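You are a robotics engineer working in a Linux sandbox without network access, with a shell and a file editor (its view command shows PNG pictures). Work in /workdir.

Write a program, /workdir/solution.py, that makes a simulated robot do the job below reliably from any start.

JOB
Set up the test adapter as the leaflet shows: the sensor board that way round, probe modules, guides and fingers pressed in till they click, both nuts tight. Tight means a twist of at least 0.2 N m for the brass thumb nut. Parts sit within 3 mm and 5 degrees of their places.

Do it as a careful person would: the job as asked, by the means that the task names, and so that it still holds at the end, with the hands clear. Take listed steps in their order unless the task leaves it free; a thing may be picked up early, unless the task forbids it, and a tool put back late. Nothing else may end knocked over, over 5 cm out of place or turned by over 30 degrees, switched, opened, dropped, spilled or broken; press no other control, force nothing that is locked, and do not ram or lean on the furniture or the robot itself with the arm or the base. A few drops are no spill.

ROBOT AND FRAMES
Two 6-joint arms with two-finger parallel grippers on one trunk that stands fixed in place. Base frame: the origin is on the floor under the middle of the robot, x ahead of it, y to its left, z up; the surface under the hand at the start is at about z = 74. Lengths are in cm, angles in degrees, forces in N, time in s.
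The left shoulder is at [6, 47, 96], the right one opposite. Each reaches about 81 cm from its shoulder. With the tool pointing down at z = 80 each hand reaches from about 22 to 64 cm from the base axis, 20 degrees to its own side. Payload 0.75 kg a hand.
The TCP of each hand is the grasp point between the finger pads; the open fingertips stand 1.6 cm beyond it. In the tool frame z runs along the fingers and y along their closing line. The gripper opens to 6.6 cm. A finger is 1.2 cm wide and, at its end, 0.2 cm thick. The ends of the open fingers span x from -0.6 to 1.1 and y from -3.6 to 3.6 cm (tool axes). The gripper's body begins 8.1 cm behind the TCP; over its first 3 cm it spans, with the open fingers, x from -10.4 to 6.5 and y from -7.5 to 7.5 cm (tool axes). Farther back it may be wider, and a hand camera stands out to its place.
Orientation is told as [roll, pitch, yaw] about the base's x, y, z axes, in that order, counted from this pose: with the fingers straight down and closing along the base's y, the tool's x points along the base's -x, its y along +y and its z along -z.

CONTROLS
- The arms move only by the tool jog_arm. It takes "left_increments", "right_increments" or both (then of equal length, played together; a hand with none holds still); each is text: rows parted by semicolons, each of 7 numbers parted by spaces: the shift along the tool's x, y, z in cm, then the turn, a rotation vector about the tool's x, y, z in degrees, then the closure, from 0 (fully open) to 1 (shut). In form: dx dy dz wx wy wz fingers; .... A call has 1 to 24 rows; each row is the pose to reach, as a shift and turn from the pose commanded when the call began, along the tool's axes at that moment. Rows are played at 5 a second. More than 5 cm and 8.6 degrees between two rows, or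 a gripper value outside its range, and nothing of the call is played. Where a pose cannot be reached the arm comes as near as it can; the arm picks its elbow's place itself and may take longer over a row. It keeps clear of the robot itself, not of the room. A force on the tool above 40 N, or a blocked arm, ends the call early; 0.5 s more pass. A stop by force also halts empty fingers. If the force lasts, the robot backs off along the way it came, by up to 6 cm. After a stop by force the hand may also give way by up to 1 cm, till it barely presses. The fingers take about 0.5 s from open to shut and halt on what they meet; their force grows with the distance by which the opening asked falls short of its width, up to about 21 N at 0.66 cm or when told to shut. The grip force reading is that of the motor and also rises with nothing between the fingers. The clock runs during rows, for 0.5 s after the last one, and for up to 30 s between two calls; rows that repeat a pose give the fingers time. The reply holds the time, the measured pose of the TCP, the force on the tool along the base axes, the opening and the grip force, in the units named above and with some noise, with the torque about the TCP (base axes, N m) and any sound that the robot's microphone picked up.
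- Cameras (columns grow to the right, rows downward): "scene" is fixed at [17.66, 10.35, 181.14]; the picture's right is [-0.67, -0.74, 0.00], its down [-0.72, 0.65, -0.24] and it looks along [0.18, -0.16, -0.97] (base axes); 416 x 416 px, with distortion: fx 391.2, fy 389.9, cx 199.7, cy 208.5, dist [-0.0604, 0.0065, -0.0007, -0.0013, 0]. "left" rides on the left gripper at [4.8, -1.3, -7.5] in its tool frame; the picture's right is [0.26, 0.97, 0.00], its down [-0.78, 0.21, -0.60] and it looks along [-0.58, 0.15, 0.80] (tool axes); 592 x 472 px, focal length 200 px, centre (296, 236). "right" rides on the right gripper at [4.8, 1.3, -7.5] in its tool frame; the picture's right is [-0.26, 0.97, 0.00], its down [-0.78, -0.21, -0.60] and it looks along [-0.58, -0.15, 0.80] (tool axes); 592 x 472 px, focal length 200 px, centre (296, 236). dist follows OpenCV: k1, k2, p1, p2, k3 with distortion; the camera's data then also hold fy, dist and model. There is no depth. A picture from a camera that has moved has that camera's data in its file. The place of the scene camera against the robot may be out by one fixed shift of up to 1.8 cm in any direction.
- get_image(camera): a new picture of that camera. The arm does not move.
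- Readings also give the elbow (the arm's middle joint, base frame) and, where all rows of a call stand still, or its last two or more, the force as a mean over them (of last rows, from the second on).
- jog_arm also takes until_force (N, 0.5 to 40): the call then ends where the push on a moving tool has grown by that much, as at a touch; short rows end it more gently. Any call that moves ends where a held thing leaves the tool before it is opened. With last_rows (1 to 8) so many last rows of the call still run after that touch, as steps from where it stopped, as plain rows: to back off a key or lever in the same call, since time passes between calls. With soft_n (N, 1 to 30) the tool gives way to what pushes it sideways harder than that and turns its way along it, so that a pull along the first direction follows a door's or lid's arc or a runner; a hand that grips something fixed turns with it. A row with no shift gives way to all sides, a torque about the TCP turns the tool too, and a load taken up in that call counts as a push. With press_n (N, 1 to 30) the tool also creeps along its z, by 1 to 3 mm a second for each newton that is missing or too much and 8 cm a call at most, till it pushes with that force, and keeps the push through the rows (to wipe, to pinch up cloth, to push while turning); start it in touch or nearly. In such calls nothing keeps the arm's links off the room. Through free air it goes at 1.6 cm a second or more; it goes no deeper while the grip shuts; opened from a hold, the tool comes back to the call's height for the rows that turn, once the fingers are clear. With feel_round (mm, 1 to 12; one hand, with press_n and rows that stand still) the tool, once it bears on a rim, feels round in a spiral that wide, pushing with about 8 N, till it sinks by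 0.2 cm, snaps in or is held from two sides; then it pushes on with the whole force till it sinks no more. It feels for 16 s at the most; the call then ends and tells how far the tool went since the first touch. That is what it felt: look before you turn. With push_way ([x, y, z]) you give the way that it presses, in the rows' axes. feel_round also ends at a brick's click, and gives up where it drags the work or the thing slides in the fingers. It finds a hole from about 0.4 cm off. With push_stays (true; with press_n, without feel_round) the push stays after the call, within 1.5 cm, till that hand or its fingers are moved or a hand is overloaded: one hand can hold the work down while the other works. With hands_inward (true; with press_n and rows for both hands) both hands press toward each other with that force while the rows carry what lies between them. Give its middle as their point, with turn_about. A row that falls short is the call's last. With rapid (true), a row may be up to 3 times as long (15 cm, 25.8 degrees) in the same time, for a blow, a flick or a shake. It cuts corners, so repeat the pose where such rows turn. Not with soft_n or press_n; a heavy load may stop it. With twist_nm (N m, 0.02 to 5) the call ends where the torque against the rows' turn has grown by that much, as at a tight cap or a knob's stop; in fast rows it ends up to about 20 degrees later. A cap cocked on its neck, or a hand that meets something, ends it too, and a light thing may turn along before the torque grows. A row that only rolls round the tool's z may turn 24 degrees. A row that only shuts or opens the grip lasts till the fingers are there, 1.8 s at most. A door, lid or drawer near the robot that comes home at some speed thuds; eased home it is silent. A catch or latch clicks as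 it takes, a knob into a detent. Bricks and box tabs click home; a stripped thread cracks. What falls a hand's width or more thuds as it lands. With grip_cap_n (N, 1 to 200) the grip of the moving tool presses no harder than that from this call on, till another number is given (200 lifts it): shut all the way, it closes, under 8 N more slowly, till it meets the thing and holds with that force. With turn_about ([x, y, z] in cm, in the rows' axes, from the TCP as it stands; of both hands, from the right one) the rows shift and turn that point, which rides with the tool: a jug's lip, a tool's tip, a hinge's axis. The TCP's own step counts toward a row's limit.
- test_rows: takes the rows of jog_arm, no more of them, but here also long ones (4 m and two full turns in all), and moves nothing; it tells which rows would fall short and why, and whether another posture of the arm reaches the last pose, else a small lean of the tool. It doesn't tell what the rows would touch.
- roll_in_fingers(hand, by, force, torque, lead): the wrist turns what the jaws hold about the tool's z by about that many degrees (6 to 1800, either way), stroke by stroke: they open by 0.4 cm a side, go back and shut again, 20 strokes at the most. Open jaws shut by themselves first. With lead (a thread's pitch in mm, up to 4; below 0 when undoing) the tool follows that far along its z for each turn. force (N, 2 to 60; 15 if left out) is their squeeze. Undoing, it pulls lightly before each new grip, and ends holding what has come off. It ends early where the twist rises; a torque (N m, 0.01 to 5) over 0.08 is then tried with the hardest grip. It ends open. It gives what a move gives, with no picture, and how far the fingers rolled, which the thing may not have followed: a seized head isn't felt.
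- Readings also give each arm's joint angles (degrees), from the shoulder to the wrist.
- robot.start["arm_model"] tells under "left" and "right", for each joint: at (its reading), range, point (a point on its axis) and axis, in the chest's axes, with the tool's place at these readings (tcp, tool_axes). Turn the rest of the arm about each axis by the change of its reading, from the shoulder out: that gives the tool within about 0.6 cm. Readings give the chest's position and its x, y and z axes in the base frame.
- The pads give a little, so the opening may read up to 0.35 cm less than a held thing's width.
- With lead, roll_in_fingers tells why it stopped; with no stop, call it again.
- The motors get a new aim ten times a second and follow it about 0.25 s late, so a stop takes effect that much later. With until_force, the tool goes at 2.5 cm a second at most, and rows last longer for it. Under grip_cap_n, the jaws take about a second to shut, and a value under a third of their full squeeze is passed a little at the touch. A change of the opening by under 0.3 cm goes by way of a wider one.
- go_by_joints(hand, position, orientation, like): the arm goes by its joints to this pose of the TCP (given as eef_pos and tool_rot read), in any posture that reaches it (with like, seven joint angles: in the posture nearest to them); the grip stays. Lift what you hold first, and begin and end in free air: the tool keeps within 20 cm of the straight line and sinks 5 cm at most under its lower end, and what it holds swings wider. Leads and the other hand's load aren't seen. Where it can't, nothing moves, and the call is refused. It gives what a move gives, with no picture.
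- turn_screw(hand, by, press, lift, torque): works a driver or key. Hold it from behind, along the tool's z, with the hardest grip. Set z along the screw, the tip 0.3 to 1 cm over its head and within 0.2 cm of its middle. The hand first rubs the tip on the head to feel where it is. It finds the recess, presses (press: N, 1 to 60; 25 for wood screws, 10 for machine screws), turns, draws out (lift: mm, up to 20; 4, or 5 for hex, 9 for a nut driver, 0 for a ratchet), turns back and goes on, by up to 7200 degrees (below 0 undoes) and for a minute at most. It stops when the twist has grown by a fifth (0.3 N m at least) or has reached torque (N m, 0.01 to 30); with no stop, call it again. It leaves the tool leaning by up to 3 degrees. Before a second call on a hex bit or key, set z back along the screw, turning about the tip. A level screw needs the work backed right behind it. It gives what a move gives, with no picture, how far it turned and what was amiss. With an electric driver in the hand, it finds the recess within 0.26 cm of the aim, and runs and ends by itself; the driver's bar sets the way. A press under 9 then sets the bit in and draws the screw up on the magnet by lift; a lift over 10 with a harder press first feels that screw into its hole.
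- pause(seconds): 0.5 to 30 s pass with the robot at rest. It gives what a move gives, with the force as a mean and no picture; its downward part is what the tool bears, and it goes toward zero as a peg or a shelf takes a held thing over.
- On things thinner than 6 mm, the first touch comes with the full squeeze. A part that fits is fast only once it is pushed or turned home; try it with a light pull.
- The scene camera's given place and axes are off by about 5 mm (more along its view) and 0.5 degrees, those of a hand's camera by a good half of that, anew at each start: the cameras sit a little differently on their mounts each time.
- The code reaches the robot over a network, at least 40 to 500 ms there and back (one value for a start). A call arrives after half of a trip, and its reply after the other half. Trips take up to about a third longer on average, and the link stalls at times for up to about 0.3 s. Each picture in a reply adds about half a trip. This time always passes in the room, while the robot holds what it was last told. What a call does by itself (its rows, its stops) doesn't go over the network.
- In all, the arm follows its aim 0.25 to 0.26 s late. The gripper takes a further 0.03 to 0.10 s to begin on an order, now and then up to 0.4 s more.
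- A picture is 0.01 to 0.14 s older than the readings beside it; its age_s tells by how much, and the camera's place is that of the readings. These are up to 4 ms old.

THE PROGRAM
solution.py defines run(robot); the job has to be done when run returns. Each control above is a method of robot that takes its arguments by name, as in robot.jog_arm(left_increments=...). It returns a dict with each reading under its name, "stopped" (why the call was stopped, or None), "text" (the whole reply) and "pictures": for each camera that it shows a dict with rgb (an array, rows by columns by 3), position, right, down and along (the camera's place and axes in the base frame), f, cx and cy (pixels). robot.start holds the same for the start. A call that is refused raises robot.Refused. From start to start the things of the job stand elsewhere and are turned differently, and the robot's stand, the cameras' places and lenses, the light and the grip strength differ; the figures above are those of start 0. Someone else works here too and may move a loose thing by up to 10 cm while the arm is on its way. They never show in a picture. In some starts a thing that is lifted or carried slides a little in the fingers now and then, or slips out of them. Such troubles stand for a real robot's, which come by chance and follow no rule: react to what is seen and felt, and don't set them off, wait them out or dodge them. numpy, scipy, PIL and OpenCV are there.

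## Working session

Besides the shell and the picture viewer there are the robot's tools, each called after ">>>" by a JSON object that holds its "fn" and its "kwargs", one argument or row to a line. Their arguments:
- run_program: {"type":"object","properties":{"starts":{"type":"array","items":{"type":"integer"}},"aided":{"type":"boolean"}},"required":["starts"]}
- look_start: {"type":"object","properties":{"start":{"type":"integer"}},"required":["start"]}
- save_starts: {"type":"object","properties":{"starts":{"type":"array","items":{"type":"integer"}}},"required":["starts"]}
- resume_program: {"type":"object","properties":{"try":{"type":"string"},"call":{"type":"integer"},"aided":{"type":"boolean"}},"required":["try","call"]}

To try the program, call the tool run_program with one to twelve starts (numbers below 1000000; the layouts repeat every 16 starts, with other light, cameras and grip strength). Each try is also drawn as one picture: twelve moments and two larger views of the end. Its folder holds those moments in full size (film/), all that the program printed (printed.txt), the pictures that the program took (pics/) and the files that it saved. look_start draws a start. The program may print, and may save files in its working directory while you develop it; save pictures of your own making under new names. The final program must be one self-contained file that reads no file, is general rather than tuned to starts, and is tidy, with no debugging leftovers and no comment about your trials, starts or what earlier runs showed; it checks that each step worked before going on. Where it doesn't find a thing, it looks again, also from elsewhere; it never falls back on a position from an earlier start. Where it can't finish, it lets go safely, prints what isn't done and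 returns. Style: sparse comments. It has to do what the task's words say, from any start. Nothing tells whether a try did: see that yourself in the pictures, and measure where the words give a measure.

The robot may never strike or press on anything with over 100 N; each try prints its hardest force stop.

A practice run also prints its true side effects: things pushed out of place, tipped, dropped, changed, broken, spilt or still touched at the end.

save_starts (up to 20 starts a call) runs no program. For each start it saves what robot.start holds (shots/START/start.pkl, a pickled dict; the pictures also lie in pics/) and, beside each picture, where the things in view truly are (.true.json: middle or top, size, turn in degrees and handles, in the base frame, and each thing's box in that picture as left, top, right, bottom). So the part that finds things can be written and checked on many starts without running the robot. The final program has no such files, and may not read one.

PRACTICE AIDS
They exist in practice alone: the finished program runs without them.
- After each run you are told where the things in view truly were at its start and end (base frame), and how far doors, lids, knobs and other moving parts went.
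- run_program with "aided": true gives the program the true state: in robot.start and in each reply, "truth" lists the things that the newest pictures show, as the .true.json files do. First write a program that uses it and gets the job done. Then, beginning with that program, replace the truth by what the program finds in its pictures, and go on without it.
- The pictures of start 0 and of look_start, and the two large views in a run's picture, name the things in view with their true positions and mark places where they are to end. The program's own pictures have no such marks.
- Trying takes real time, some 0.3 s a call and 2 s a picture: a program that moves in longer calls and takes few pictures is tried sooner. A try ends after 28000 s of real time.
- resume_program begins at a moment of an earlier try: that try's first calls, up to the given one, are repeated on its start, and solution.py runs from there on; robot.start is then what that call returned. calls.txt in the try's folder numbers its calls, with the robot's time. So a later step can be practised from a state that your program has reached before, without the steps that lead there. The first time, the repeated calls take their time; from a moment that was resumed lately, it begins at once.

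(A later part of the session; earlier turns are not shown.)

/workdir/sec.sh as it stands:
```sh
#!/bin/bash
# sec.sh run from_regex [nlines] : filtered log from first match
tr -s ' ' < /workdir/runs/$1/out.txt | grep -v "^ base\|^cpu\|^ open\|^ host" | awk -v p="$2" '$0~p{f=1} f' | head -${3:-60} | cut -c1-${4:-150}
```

```bash
cd /workdir; ./sec.sh 035_start0 "===== short sleeve .0. 9.5" 400 | grep -v "held\|^go" | head -90
```

```text
===== short sleeve [0. 9.5 0. ] attempt 0 call 241
plan short sleeve direct 0.77 ('left', 0, 27)
sight short sleeve share 0.59 n 26 tint 1.00 [ 0.08 0.05 0.01 -0. 0.01 0. ]
 reland [ 0.24 0.07 0.2 -0.14 -0.43 0.13]
grip 1.75 of 1.64 [ 0.03 -0.54 0.44 -0.5 -0.66 -0.3 ]
land 0 (0, 0) miss [-0.28 -0.08] z 0.08 3.4 [-0.06 0.79 -0.11]
 seen [-0.24 0.13 0.16] lean 0.8
land 1 (0, 0) miss [ 0.13 -0.16] z 0.05 8.2 [-0.21 -0.47 -0.4 ]
 seen [ 0.01 -0.21 0.07] lean 0.3
land 2 (0, 0) miss [0.02 0. ] z 0.06 6.6 [-0.1 -0.32 -0.18]
 seen [-0. -0.02 0.06] lean 0.6
land 3 (-0.1, 0) miss [-0.06 0.03] z -0.04 9.3 [-0.27 -0.28 -0.1 ]
 seen [-0.15 0.11 0.01] lean 0.7
land 4 (0.1, 0) miss [ 0.09 -0.09] z 0.08 6.8 [-0.03 -0.59 -0.48]
 seen [ 0.07 -0.21 0.07] lean 0.1
land 5 (0, 0.1) miss [-0. 0.03] z -0.00 7.5 [-0.25 -0.41 -0.06]
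 seen [0.12 0.07 0.06] lean 0.7
land 6 (0, -0.1) miss [-0.06 0. ] z 0.03 5.6 [-0.29 -0.37 -0.56]
 seen [-0.09 -0.03 0.07] lean 0.4
land 7 (-0.2, 0) miss [-0.05 0.01] z -0.08 9.5 [-0.49 -0.04 -0.17]
 seen [-0.18 0.15 -0.01] lean 0.6
land 8 (0.2, 0) miss [ 0.02 -0.01] z 0.07 6.0 [-0.01 -0.42 -0.3 ]
 seen [ 0.14 -0.16 0.08] lean 0.1
land 9 (0, 0.2) miss [-0.01 -0.04] z 0.01 6.9 [-0.18 -0.34 -0.14]
 seen [0.1 0.11 0.06] lean 0.3
land 10 (0, -0.2) miss [-0. 0.02] z 0.01 10.1 [ 0.1 -0.18 -0.4 ]
 seen [-0.15 -0.16 0.07] lean 0.3
HALT the short sleeve does not go into its hole
===== short sleeve [0. 9.5 0. ] attempt 1 call 287
put [-0.06 0.18 0.05 0.09 0.02 0.05] [-3.1, 3.9, 3.9]
plan short sleeve direct 0.77 ('left', 0, 27)
sight short sleeve share 0.35 n 16 tint 1.00 [-0.62 -0.44 -0. -0. 0. 0.01]
 reland [ 0.22 -0.1 0.28 -0.17 -0.39 -0.05]
grip 1.75 of 1.64 [ 0.1 -0.09 0.18 -0.82 -0.14 0.64]
land 0 (0, 0) miss [-0.13 -0.13] z 0.23 3.1 [-0.02 0.18 -0.3 ]
 seen [-0.08 -0.14 0.06] lean 10.6
land 1 (0, 0) miss [ 0.21 -0.42] z 0.03 9.1 [-0.46 0.07 -0.87]
 seen [-0.02 -0.46 0.02] lean 2.0
land 2 (0, 0) miss [0.07 0.14] z -0.01 6.5 [-0.12 -0.6 -0.02]
 seen [-0. 0.12 -0.03] lean 1.7
land 3 (-0.1, 0) miss [-0.03 0.06] z -0.11 7.3 [ 0.06 -0.06 -0.17]
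 seen [-0.05 0.11 -0.05] lean 0.2
land 4 (0.1, 0) miss [0.05 0.09] z 0.01 6.7 [ 0.09 -0.53 0.22]
 seen [ 0.17 -0.02 0.03] lean 0.5
land 5 (0, 0.1) miss [ 0.03 -0.04] z -0.02 6.4 [-0.05 -0.74 0.02]
 seen [ 0.02 0.06 -0.01] lean 0.7
land 6 (0, -0.1) miss [ 0.03 -0.1 ] z -0.01 6.9 [ 0.01 -0.49 -0.09]
 seen [-0.1 -0.15 0.01] lean 0.5
land 7 (-0.2, 0) miss [-0.06 0.02] z -0.18 6.7 [ 0.25 -0.3 -0.39]
 seen [-0.22 0.2 -0.13] lean 0.4
land 8 (0.2, 0) miss [0.12 0.17] z 0.03 3.8 [-0.21 -0.54 0.48]
 seen [ 0.36 -0.12 0.04] lean 0.6
land 9 (0, 0.2) miss [ 0.04 -0.13] z -0.03 6.7 [-0.17 -0.57 0.03]
 seen [0.05 0.07 0.01] lean 0.7
land 10 (0, -0.2) miss [-0.03 -0.07] z -0.05 7.3 [ 0.15 -0.43 -0.02]
 seen [-0.2 -0.2 -0.01] lean 0.5
HALT the short sleeve does not go into its hole
===== short sleeve [0. 9.5 0. ] attempt 2 call 339
put [-0.21 0.11 -0.04 0.46 0.42 -0.12] [-3.3, 4.8, 7.1]
plan short sleeve direct 0.77 ('left', 0, 27)
sight short sleeve share 0.28 n 13 tint 1.00 [-0.9 -0.01 -0.01 -0. -0. 0.01]
HALT the short sleeve is not where it was
===== short sleeve [0. 9.5 0. ] attempt 3 call 350
 cand short sleeve 1 [45.87 6.23 74.82] score 1.00 share 0.62 n 14
 cand short sleeve 0 [46.13 5.52 74. ] score 0.98 share 0.42 n 10
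 cand short sleeve 1 [51.26 17.79 74.82] score 0.92 share 0.32 n 5
 cand short sleeve 0 [49.72 18.87 74. ] score 0.90 share 0.27 n 5
 cand short sleeve 1 [48.53 18.84 74.82] score 0.90 share 0.51 n 11
 cand short sleeve 0 [51.22 18.17 74. ] score 0.87 share 0.30 n 4
 cand short sleeve 0 [57.24 16.91 74. ] score 0.67 share 0.26 n 4
plan short sleeve direct inf
 staged 4.01 left 180 -15 [45.82 9.55 74.82] 108
sight short sleeve share 0.57 n 22 tint 1.00 [ 0.4 0.01 0.18 0.94 3.25 -0.07]
 reland [ 0.28 0.07 0.25 0.33 -0.68 0.17]
grip 1.60 of 1.80 [ 0.03 -0.08 0.25 0.03 -0.01 0.17]
put [ 0. -0.02 0.02 0.18 -0.02 -0.12] [-9.2, 9.0, 7.3]
plan short sleeve direct 2.41 ('left', 270, -22)
sight short sleeve share 0.71 n 28 tint 0.98 [ 0.11 0. -0.05 0.36 -1.36 -0.02]
grip 1.80 of 1.64 [-0.07 -0. 0.11 0.18 0.17 0.35]
land 0 (0, 0) miss [ 0.11 -0.21] z 0.51 3.0 [ 0.02 0.44 -0.49]
 seen [-0.04 -0.24 0.48] lean 0.5
land 1 (0, 0) miss [ 0.14 -0.14] z 0.00 6.2 [-0.49 0.3 -0.05]
 seen [-0.02 -0.18 0. ] lean 0.3
land 2 (0, 0) miss [0.07 0.1 ] z 0.08 7.2 [-0.74 0.2 0. ]
 seen [0.09 0.04 0. ] lean 0.3
land 3 (-0.1, 0) miss [0.11 0.09] z -0.04 6.3 [-0.87 0.1 -0.2 ]
 seen [0.04 0.08 0. ] lean 0.6
land 4 (0.1, 0) miss [ 0. -0.17] z -0.04 7.0 [-0.71 0.19 -0.35]
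 seen [-0.04 -0.21 0. ] lean 0.7
land 5 (0, 0.1) miss [-0.1 0.02] z -0.09 7.6 [-0.8 0.23 -0.06]
```

```bash
cd /workdir; ls; wc -l src/*.py; nproc; free -g
```

```text
calib.py
crops.py
dev.py
ed.py
exp.py
exp_mod1.py
expbase.py
fric.pkl
harness.py
kdata.pkl
kin.py
ld.py
mont.py
o.sh
ortho.py
pics
probe_lib.py
replay.py
rig0.pkl
runs
sec.sh
shots
solution.py
src
src_old
start0
t1.py
t10.py
t11.py
t12.py
t13.py
t14.py
t15.py
t16.py
t17.py
t18.py
t19.py
t2.py
t20.py
t21.py
t22.py
t23.py
t24.py
t25.py
t3.py
t4.py
t5.py
t6.py
t7.py
t8.py
t9.py
v
  145 src/a_geom.py
  290 src/b_vision.py
   88 src/b_wcolour.py
  315 src/c_arm.py
   83 src/d_parts.py
  251 src/e_plan.py
  254 src/f_bench.py
  187 src/g_hands.py
  340 src/h_job.py
 1953 total
2
               total        used        free      shared  buff/cache   available
Mem:               3           0           3           0           0           3
Swap:              0           0           0
```

```bash
cd /workdir; cat src/a_geom.py src/b_vision.py src/b_wcolour.py
```

```text
"""Assembles the test adapter with two soft arms, guided by the hand cameras."""
import re

import cv2
import numpy as np
from scipy.optimize import linear_sum_assignment
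from scipy.spatial import ConvexHull
from scipy.spatial.transform import Rotation

UP = np.array([0.0, 0.0, 1.0])
DOWN = np.diag([-1.0, 1.0, -1.0])
TABLE = 74.0


# ---------------------------------------------------------------- geometry

def rot(vector):
    return cv2.Rodrigues(np.radians(np.asarray(vector, float)))[0]


def unrot(matrix):
    return Rotation.from_matrix(matrix).as_rotvec(degrees=True)


def rx(angle):
    return rot([angle, 0, 0])


def ry(angle):
    return rot([0, angle, 0])


def rz(angle):
    return rot([0, 0, angle])


def frame(place=(0, 0, 0), turn=None):
    T = np.eye(4)
    T[:3, 3] = place
    if turn is not None:
        T[:3, :3] = turn
    return T


def inv(T):
    return frame(-T[:3, :3].T @ T[:3, 3], T[:3, :3].T)


def apply(T, points):
    return np.asarray(points, float) @ T[:3, :3].T + T[:3, 3]


def shifted(T, by):
    return frame(by) @ T


def nudge(T, step):
    """T shifted and turned along its own axes."""
    return T @ frame(step[:3], rot(step[3:]))


def between(A, B):
    """The step with which nudge(A, step) is B."""
    D = inv(A) @ B
    return np.r_[D[:3, 3], unrot(D[:3, :3])]


def norm(v):
    return float(np.linalg.norm(v))


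def unit(v):
    return np.asarray(v, float) / max(norm(v), 1e-9)


def corners(xs, ys, zs):
    return np.array([(x, y, z) for x in xs for y in ys for z in zs], float)


def wrap(angle, period=360.0):
    return (angle + period / 2) % period - period / 2


def yaw_of(T):
    return float(np.degrees(np.arctan2(T[1, 0] - T[0, 1], T[0, 0] + T[1, 1])))


def lean_of(T):
    return float(np.degrees(np.arccos(np.clip(T[2, 2], -1, 1))))


def leaning(heading, tilt, spin=0.0):
    """Tool axes: fingers tilted from straight down toward the heading, then spun."""
    return rz(heading) @ ry(-tilt) @ rz(spin) @ DOWN


# -------------------------------------------------------------- kinematics

SHOULDER = np.array([6.0, -47.0, 96.0])
UPPER, FORE, HAND = np.array([5.955, 0.0, 30.0]), 30.0, 19.98
MIRROR = np.diag([1.0, -1.0, 1.0, 1.0])
FLANGE = ry(-90) @ DOWN


def sided(side, T):
    return MIRROR @ T @ MIRROR if side == 'left' else T


def forward(side, q):
    upper = rz(q[0]) @ ry(q[1])
    fore = upper @ ry(q[2] - 90)
    R = fore @ rx(q[3]) @ ry(q[4]) @ rx(q[5]) @ FLANGE
    return sided(side, frame(SHOULDER + upper @ UPPER + fore[:, 0] * FORE + R[:, 2] * HAND, R))


def jacobian(side, q):
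    """The tool's shift (cm) and turn (degrees) along the base's axes, per degree of each joint."""
    T = forward(side, q)
    moved = [forward(side, q + 0.01 * e) for e in np.eye(6)]
    return np.array([np.r_[M[:3, 3] - T[:3, 3], unrot(M[:3, :3] @ T[:3, :3].T)] for M in moved]).T / 0.01


def wrist_of(side, T):
    T = sided(side, T)
    return T[:3, 3] - HAND * T[:3, 2] - SHOULDER


def arm_joints(w):
    """Waist, shoulder and elbow for a place of the wrist, told from the shoulder."""
    a, d = norm(UPPER), norm(w)
    crank = np.degrees(np.arctan2(UPPER[0], UPPER[2]))
    bend = np.degrees(np.arccos(np.clip((d * d - a * a - FORE ** 2) / (2 * a * FORE), -1, 1)))
    rise = np.degrees(np.arcsin(w[2] / d) + np.arccos(np.clip((d * d + a * a - FORE ** 2) / (2 * a * d), -1, 1)))
    return np.array([np.degrees(np.arctan2(w[1], w[0])), 90 - crank - rise, bend + crank])


def joints_for(side, T, near=None):
    """Joint angles for a pose: the wrist nearest to near, or else with the least forearm roll."""
    q = arm_joints(wrist_of(side, T))
    E = (rz(q[0]) @ ry(q[1] + q[2] - 90)).T @ sided(side, T)[:3, :3] @ FLANGE.T
    w = np.degrees([np.arctan2(E[1, 0], -E[2, 0]), np.arccos(np.clip(E[0, 0], -1, 1)), np.arctan2(E[0, 1], E[0, 2])])
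    other = wrap(w * [1, -1, 1] + [180, 0, 180])
    if near is None:
        return np.r_[q, w if abs(w[0]) < 115 else other]
    return np.r_[q, min((w, other), key=lambda v: norm(v - near[3:]))]


# ------------------------------------------------------- edge-based vision

class Shape:
    """A part as the camera sees it: edges to match and solids that hide them."""

    def __init__(self):
        self.lines, self.rings, self.rods, self.boxes, self.drums = [], [], [], [], []

    def line(self, a, b, weight=1.0):
        self.lines.append(np.r_[a, b, weight])
        return self

    def rect(self, centre, size, z, weight=1.0):
        corners = [(centre[0] + i * size[0] / 2, centre[1] + j * size[1] / 2, z)
                   for i, j in ((-1, -1), (1, -1), (1, 1), (-1, 1))]
        for k in range(4):
            self.line(corners[k], corners[k - 1], weight)
        return self

    def solid(self, centre, size, z0, z1):
        self.boxes.append(np.array([[centre[0] - size[0] / 2, centre[1] - size[1] / 2, z0],
                                    [centre[0] + size[0] / 2, centre[1] + size[1] / 2, z1]]))
        return self

    def box(self, centre, size, z0, z1, top=1.0, sides=1.0, foot=1.0):
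        if top:
            self.rect(centre, size, z1, top)
        if foot:
            self.rect(centre, size, z0, foot)
        for i in (-1, 1) if sides else ():
            for j in (-1, 1):
                x, y = centre[0] + i * size[0] / 2, centre[1] + j * size[1] / 2
                self.line((x, y, z0), (x, y, z1), sides)
        return self.solid(centre, size, z0, z1)

    def ring(self, centre, radius, z, weight=1.0):
        self.rings.append(np.r_[centre, z, radius, weight])
        return self

    def drum(self, centre, radius, z0, z1, top=1.0, sides=1.0, foot=1.0, flare=0.0):
        if top:
            self.ring(centre, radius + flare, z1, top)
        if foot:
            self.ring(centre, radius, z0, foot)
        if sides:
            self.rods.append(np.r_[centre, z0, z1, radius, flare, sides])
        self.drums.append(np.r_[centre, z0, z1, radius])
        return self

    def add(self, other, at=(0, 0, 0), weight=1.0):
        x, y, z = at
        if weight:
            self.lines += [(v + [x, y, z, x, y, z, 0]) * [1, 1, 1, 1, 1, 1, weight] for v in other.lines]
            self.rings += [(v + [x, y, z, 0, 0]) * [1, 1, 1, 1, weight] for v in other.rings]
            self.rods += [(v + [x, y, z, z, 0, 0, 0]) * [1, 1, 1, 1, 1, 1, weight] for v in other.rods]
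        self.boxes += [v + [x, y, z] for v in other.boxes]
        self.drums += [v + [x, y, z, z, 0] for v in other.drums]
        return self

    def samples(self, eye, pitch):
        """Edge points, tangents and weights, about pitch radians apart as seen from the eye."""
        lines = list(self.lines)
        for x, y, z0, z1, r, flare, w in self.rods:
            d, level = eye[:2] - (x, y), r + flare * (eye[2] - z0) / (z1 - z0)
            if norm(d) > abs(level) * 1.05:
                for s in (-1, 1):
                    a = np.arctan2(d[1], d[0]) + s * np.arccos(level / norm(d))
                    out = np.array([np.cos(a), np.sin(a)])
                    lines.append(np.r_[(x, y) + r * out, z0, (x, y) + (r + flare) * out, z1, w])
        out = []
        if lines:
            L = np.array(lines)
            a, d = L[:, :3], L[:, 3:6] - L[:, :3]
            sight = a + d / 2 - eye
            span = np.linalg.norm(np.cross(d, sight), axis=1) / (sight ** 2).sum(1)
            count = np.clip((span / pitch).astype(int), 0, 60)
            k = np.repeat(np.arange(len(L)), count)
            t = (np.arange(len(k)) - np.repeat(np.cumsum(count) - count, count) + 0.75) / (count[k] + 0.5)
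            out.append(np.c_[a[k] + d[k] * t[:, None], d[k] / np.linalg.norm(d[k], axis=1)[:, None], L[k, 6]])
        for x, y, z, r, w in self.rings:
            n = int(np.clip(2 * np.pi * r / norm(eye - (x, y, z)) / pitch, 8, 80))
            c, s = np.cos(np.arange(n) * 2 * np.pi / n), np.sin(np.arange(n) * 2 * np.pi / n)
            out.append(np.c_[x + r * c, y + r * s, np.full(n, z), -s, c, np.zeros(n), np.full(n, w)])
        out = np.vstack(out)
        return out[:, :3], out[:, 3:6], out[:, 6]

    def hides(self, eye, points, grow):
        """Which points lie behind the solids, grown by that much."""
        ray = points - eye
        ray = np.where(np.abs(ray) < 1e-9, 1e-9, ray)
        hidden = np.zeros(len(points), bool)
        if self.boxes:
            B = np.array(self.boxes)
            t0 = (B[:, None, 0] - grow - eye) / ray
            t1 = (B[:, None, 1] + grow - eye) / ray
            enter, leave = np.minimum(t0, t1).max(2), np.maximum(t0, t1).min(2)
            hidden |= ((enter < leave) & (enter < 1) & (leave > 0)).any(0)
        for x, y, z0, z1, r in self.drums:
            o = eye[:2] - (x, y)
            a, b = (ray[:, :2] ** 2).sum(1), ray[:, :2] @ o
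            root = np.sqrt(np.maximum(b * b - a * (o @ o - (r + grow) ** 2), 0))
            t0, t1 = (z0 - grow - eye[2]) / ray[:, 2], (z1 + grow - eye[2]) / ray[:, 2]
            enter = np.maximum((-b - root) / a, np.minimum(t0, t1))
            leave = np.minimum((-b + root) / a, np.maximum(t0, t1))
            hidden |= (enter < leave) & (enter < 1) & (leave > 0)
        return hidden


class View:
    """One picture; pose is the camera's frame (right, down, along)."""

    def __init__(self, picture):
        self.rgb = np.ascontiguousarray(picture['rgb'][:, :, :3])
        self.image = cv2.GaussianBlur(self.rgb.astype(np.float32), (0, 0), 0.6)
        self.light = cv2.GaussianBlur((self.rgb.astype(np.float32) / 255) ** 2.2, (0, 0), 0.6)
        self.focal = np.array([picture['f'], picture.get('fy', picture['f'])], float)
        self.centre = np.array([picture['cx'], picture['cy']], float) - 0.5
        self.dist = picture.get('dist')
        u, _, vt = np.linalg.svd(np.array([picture['right'], picture['down'], picture['along']], float).T)
        self.pose = frame(picture['position'], u @ vt)
        self.free = np.zeros(self.rgb.shape[:2], np.uint8)
        self.free[3:-3, 3:-3] = 1

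    def pixels(self, local):
        xy = local[..., :2] / np.maximum(local[..., 2:], 0.3)
        if self.dist is not None:
            k1, k2, p1, p2, k3 = self.dist
            x, y = np.clip(xy[..., 0], -1.2, 1.2), np.clip(xy[..., 1], -1.2, 1.2)
            r2 = x * x + y * y
            k = 1 + r2 * (k1 + r2 * (k2 + r2 * k3))
            xy = np.stack([x * k + 2 * p1 * x * y + p2 * (r2 + 2 * x * x),
                           y * k + p1 * (r2 + 2 * y * y) + 2 * p2 * x * y], -1)
        return xy * self.focal + self.centre

    def project(self, points):
        return self.pixels(apply(inv(self.pose), points))

    def sees(self, uv):
        h, w = self.free.shape
        uv = np.rint(uv).astype(int)
        return self.free[np.clip(uv[..., 1], 0, h - 1), np.clip(uv[..., 0], 0, w - 1)] > 0


def read(image, uv):
    uv = np.asarray(uv, np.float32)
    return cv2.remap(image, uv[..., 0], uv[..., 1], cv2.INTER_LINEAR, borderMode=cv2.BORDER_REPLICATE)


class Fit:
    """A fitted pose, its information matrix, and how well the picture bears it out."""

    def __init__(self, pose, info, share, count):
        self.pose, self.info, self.share, self.count = pose, info, share, count


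def visible_edges(view, shape, T, others=(), pitch=4.0):
    eye = apply(inv(T), view.pose[:3, 3])
    points, tangents, weights = shape.samples(eye, pitch / view.focal[0])
    local = apply(inv(view.pose) @ T, points)
    keep = (local[:, 2] > 1.5) & view.sees(view.pixels(local))
    points, tangents, weights = points[keep], tangents[keep], weights[keep]
    keep = ~shape.hides(eye, points, -0.025)
    for other, place in others:
        keep &= ~other.hides(apply(inv(place), view.pose[:3, 3]), apply(inv(place) @ T, points), 0.08)
    return points[keep], tangents[keep], weights[keep]


def edge_normals(view, C, points, tangents):
    uv = view.pixels(apply(C, points))
    along = view.pixels(apply(C, points + 0.02 * tangents)) - uv
    along /= np.maximum(np.linalg.norm(along, axis=1), 1e-9)[:, None]
    return uv, along[:, ::-1] * [1, -1]


def edge_offsets(view, uv, normals, reach):
    """Distance to the likeliest image edge along each normal, and its strength.

    The lens blurs light, not pixel values, so an edge lies where the light changes fastest.
    """
    steps = np.arange(-reach - 2, reach + 2.01, 0.5)
    spots = uv[:, None] + steps[None, :, None] * normals[:, None]
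    side = (normals[:, ::-1] * [1, -1])[:, None] * 1.3
    light = sum(read(view.light, spots + k * side) for k in (-1, 0, 1)) / 3
    g = np.sqrt(((light[:, 4:] - light[:, :-4]) ** 2).mean(2)) * view.sees(spots[:, 2:-2])
    level = ((light[:, 5:-1] + light[:, 1:-5]).mean(2) / 2 + 1e-4) ** (1 / 2.2)
    size = g[:, 1:-1] * 58 / (level + 0.02) ** 1.2 / (0.35 + 1.7 * level)
    peak = (g[:, 1:-1] >= g[:, :-2]) & (g[:, 1:-1] > g[:, 2:]) & (g[:, :-2] > 0) & (g[:, 2:] > 0)
    merit = peak * size / (size + 8) * np.exp(-0.5 * (steps[3:-3] / (0.7 * reach)) ** 2)
    k, n = merit.argmax(1), np.arange(len(g))
    a, b, c = g[n, k], g[n, k + 1], g[n, k + 2]
    offset = steps[k + 3] + 0.25 * np.clip((a - c) / np.minimum(a - 2 * b + c, -1e-9), -1, 1)
    return offset, np.where(merit.max(1) > 0, np.clip((size[n, k] - 1.2) / 4, 0, 1), 0)


def edge_jacobian(view, C, points, normals):
    """Change of the edge offsets per cm and degree along the shape's own axes."""
    local = apply(C, points)
    n = normals * view.focal
    g = np.c_[n, -(n * local[:, :2]).sum(1) / local[:, 2]] / local[:, 2:] @ C[:3, :3]
    return np.c_[g, np.radians(np.cross(points, g))]


def refine(view, shape, T, prior, info, others=(), reaches=(6, 4, 3, 2, 2)):
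    """Pulls the shape onto the picture's edges; prior and info say what was known."""
    share, count, total = 0.0, 0, info
    for reach in reaches:
        points, tangents, weights = visible_edges(view, shape, T, others)
        if len(points) < 6:
            return Fit(T, info, 0.0, 0)
        C = inv(view.pose) @ T
        uv, normals = edge_normals(view, C, points, tangents)
        offset, strength = edge_offsets(view, uv, normals, reach)
        J = edge_jacobian(view, C, points, normals)
        back, step = between(T, prior), np.zeros(6)
        for scale in (reach, reach / 2, max(reach / 4, 0.6), max(reach / 4, 0.6)):
            w = 0.7 * weights * strength / (1 + ((offset - J @ step) / scale) ** 2) ** 2
            total = J.T @ (J * w[:, None]) + info
            step = np.linalg.solve(total, J.T @ (w * offset) + info @ back)
        T = nudge(T, step)
        hit = weights * strength * np.exp(-0.5 * ((offset - J @ step) / 0.8) ** 2)
        share, count = float(hit.sum() / weights.sum()), float(hit.sum())
    return Fit(T, total, share, count)


def spread(*sigmas):
    return np.diag(1 / np.square(np.hstack(sigmas).astype(float)))


def carried(info, D):
    """Information about a frame, told along the axes of the frame D within it."""
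    R, p = D[:3, :3], D[:3, 3]
    A = np.zeros((6, 6))
    A[:3, :3] = A[3:, 3:] = R
    A[:3, 3:] = np.radians(np.cross(p, R.T).T)
    return A.T @ info @ A


def edge_field(view):
    """Per direction, how well an edge of that direction is borne out near each pixel."""
    if not hasattr(view, 'field'):
        dx, dy = (cv2.Sobel(view.image, cv2.CV_32F, i, 1 - i, scale=1 / 8) for i in (1, 0))
        xx, xy, yy = (dx * dx).mean(2), (dx * dy).mean(2), (dy * dy).mean(2)
        size = np.sqrt(xx + yy) / (0.35 + view.image.mean(2) / 150)
        angle = 0.5 * np.arctan2(2 * xy, xx - yy)
        strength = np.clip((size - 1.2) / 5, 0, 1)
        view.field = np.array([
            cv2.GaussianBlur(cv2.dilate((strength * np.cos(angle - k * np.pi / 12) ** 12).astype(np.float32),
                                        np.ones((3, 3), np.uint8)), (0, 0), 1.2) for k in range(12)])
        view.field[:, view.free == 0] = 0.3
    return view.field


def locate(view, shape, prior, info, others=(), tries=3):
    """Searches the prior's range for the pose whose edges match best, then refines it."""
    points, tangents, weights = visible_edges(view, shape, prior, others, pitch=6.0)
    if len(points) < 6:
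        return Fit(prior, info, 0.0, 0)
    field, rng = edge_field(view), np.random.default_rng(1)
    pick = rng.permutation(len(points))[:160]
    points, tangents, weights = points[pick], tangents[pick], weights[pick]
    C = inv(view.pose) @ prior
    normals = edge_normals(view, C, points, tangents)[1]
    bins = np.rint(np.arctan2(normals[:, 1], normals[:, 0]) * 12 / np.pi).astype(int) % 12
    root = np.linalg.cholesky(np.linalg.inv(info))

    def merit(z):
        steps = z @ root.T
        turns = Rotation.from_rotvec(steps[:, 3:], degrees=True).as_matrix()
        uv = np.rint(view.pixels(apply(C, points @ turns.transpose(0, 2, 1) + steps[:, None, :3]))).astype(int)
        found = field[bins, np.clip(uv[..., 1], 0, field.shape[1] - 1), np.clip(uv[..., 0], 0, field.shape[2] - 1)]
        return found @ weights / weights.sum() - 0.004 * (z ** 2).sum(1)

    z = np.vstack([np.zeros(6), rng.normal(size=(1500, 6))])
    z = z[np.argsort(-merit(z))[:24]]
    for width in (0.4, 0.3, 0.2, 0.12, 0.07):
        trial = z[:, None] + width * rng.normal(size=(len(z), 40, 6))
        trial[:, 0] = z
        scores = merit(trial.reshape(-1, 6)).reshape(len(z), -1)
        z = trial[np.arange(len(z)), scores.argmax(1)][np.argsort(-scores.max(1))]
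    starts = [prior]
    for candidate in z:
        T = nudge(prior, root @ candidate)
        gaps = [np.abs(view.project(apply(T, points)) - view.project(apply(S, points))).mean() for S in starts]
        if min(gaps) > 1.5 and len(starts) <= tries:
            starts.append(T)
    fits = [refine(view, shape, T, prior, info, others, (5, 3, 2, 2)) for T in starts]
    return max(fits, key=lambda f: f.share * min(1.0, f.count / max(g.count for g in fits) + 0.2 if f.count else 0)
               - 0.003 * between(prior, f.pose) @ info @ between(prior, f.pose))


# ----------------------------------------------------- colour-based vision
# Colours are told against the green mat, which takes out the light and the camera's cast.

HUES = {'red': (-6, 0.35), 'brown': (-43, 0.25), 'orange': (-42, 0.6), 'yellow': (-79, 0.38), 'green': (-149, 0.48),
        'blue': (117, 0.26)}


def step_up(value, low, high):
    return np.clip((value - low) / (high - low), 0, 1)


def shade(view, colour):
    """How much each pixel looks like that colour."""
    if not hasattr(view, 'tones'):
        log = np.log(view.image + 8)
        some = log[::4, ::4].reshape(-1, 3)
        green = (some[:, 1] > some[:, 0] + 0.12) & (some[:, 1] > some[:, 2] - 0.02) & (some[:, 1] > 3.9)
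        log -= np.median(some[green], 0) if green.sum() > 50 else np.log([112, 145, 122]).astype(np.float32)
        view.tones, view.shades = (log[..., 0] - log[..., 1], log[..., 2] - log[..., 1], log.mean(2)), {}
    if colour not in view.shades:
        red, blue, light = view.tones
        depth = np.hypot(red - 0.23, blue - 0.14)
        if colour in HUES:
            hue, least = HUES[colour]
            off = wrap(np.degrees(np.arctan2(blue - 0.14, red - 0.23)) - hue)
            likeness = step_up(depth, 0.7 * least, 1.2 * least) * step_up(np.abs(off), 30, 15)
        elif colour == 'mat':
            likeness = step_up(np.hypot(red, blue), 0.17, 0.1) * step_up(light, -0.9, -0.65)
        elif colour == 'black':
            likeness = step_up(light, -0.3, -0.6) * step_up(depth, 0.3, 0.18)
        else:
            likeness = step_up(light, *((0.0, 0.25) if colour == 'white' else (-0.75, -0.5))) * step_up(depth, 0.21, 0.13)
        view.shades[colour] = np.where(view.free > 0, likeness, 0.3).astype(np.float32)
    return view.shades[colour]


def tint(view, colour, points):
    """The mean likeness to a colour at the points (last but one axis)."""
    uv = view.project(points)
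    flat = uv.reshape(-1, uv.shape[-2], 2)
    found = [read(shade(view, colour), part) for part in np.array_split(flat, len(flat) // 30000 + 1)]
    return np.vstack(found).mean(1).reshape(uv.shape[:-2])


def patch(centre, size, z, count=(3, 3)):
    xs, ys = (c + s * ((np.arange(n) + 0.5) / n - 0.5) for c, s, n in zip(centre, size, count))
    return corners(xs, ys, (z,))


def rim(centre, size, z, count=16):
    turn = (np.arange(count) + 0.5) * 2 * np.pi / count
    way = np.c_[np.cos(turn), np.sin(turn)]
    return np.c_[centre + way / np.abs(way).max(1)[:, None] * size / 2, np.full(count, z)]


def likeness(view, spots, places, turn):
    """How well a pattern of coloured spots, turned like that, fits at each of the places."""
    total = 0.0
    for colour, points, weight in spots:
        found = tint(view, colour, places[:, None] + points @ turn.T)
        total = total + (weight * found if weight > 0 else -weight * (1 - found))
    return total / sum(abs(weight) for _, _, weight in spots)


def hunt(view, spots, area, z, yaws, count=1):
    """The poses in an area (middle, half size) at which a pattern fits best, with their scores."""
    colour, points, _ = spots[0]
    size = np.ptp(points[:, :2], axis=0).max()
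    pitch = float(np.clip(size / 7, 0.35, 1.2))
    places = corners(*(np.arange(c - h, c + h + 1e-6, pitch) for c, h in zip(*area)), (z,))
    places = places[tint(view, colour, places[:, None] + np.vstack([points[::3] @ rz(a).T for a in (0, 60, 120)])) > 0.2]
    if not len(places):
        return []
    scores = np.array([likeness(view, spots, places, rz(yaw)) for yaw in yaws])
    found, around = [], corners((-1, 0, 1), (-1, 0, 1), (0,))
    while len(found) < count and scores.max() > 0.35:
        i, k = np.unravel_index(scores.argmax(), scores.shape)
        place, yaw, turn = places[k], yaws[i], np.ptp(yaws[:2]) / 2
        for scale in (0.6, 0.4, 0.25, 0.15):
            near, turns = place + around * pitch * scale, yaw + turn * scale * np.array([0, -2, 2])
            tried = np.array([likeness(view, spots, near, rz(a)) for a in turns])
            i, k = np.unravel_index(tried.argmax(), tried.shape)
            place, yaw = near[k], turns[i]
        found.append((float(tried.max()), frame(place, rz(yaw))))
        scores[:, np.linalg.norm(places - place, axis=1) < max(1.6, size / 2)] = 0
    return found
```

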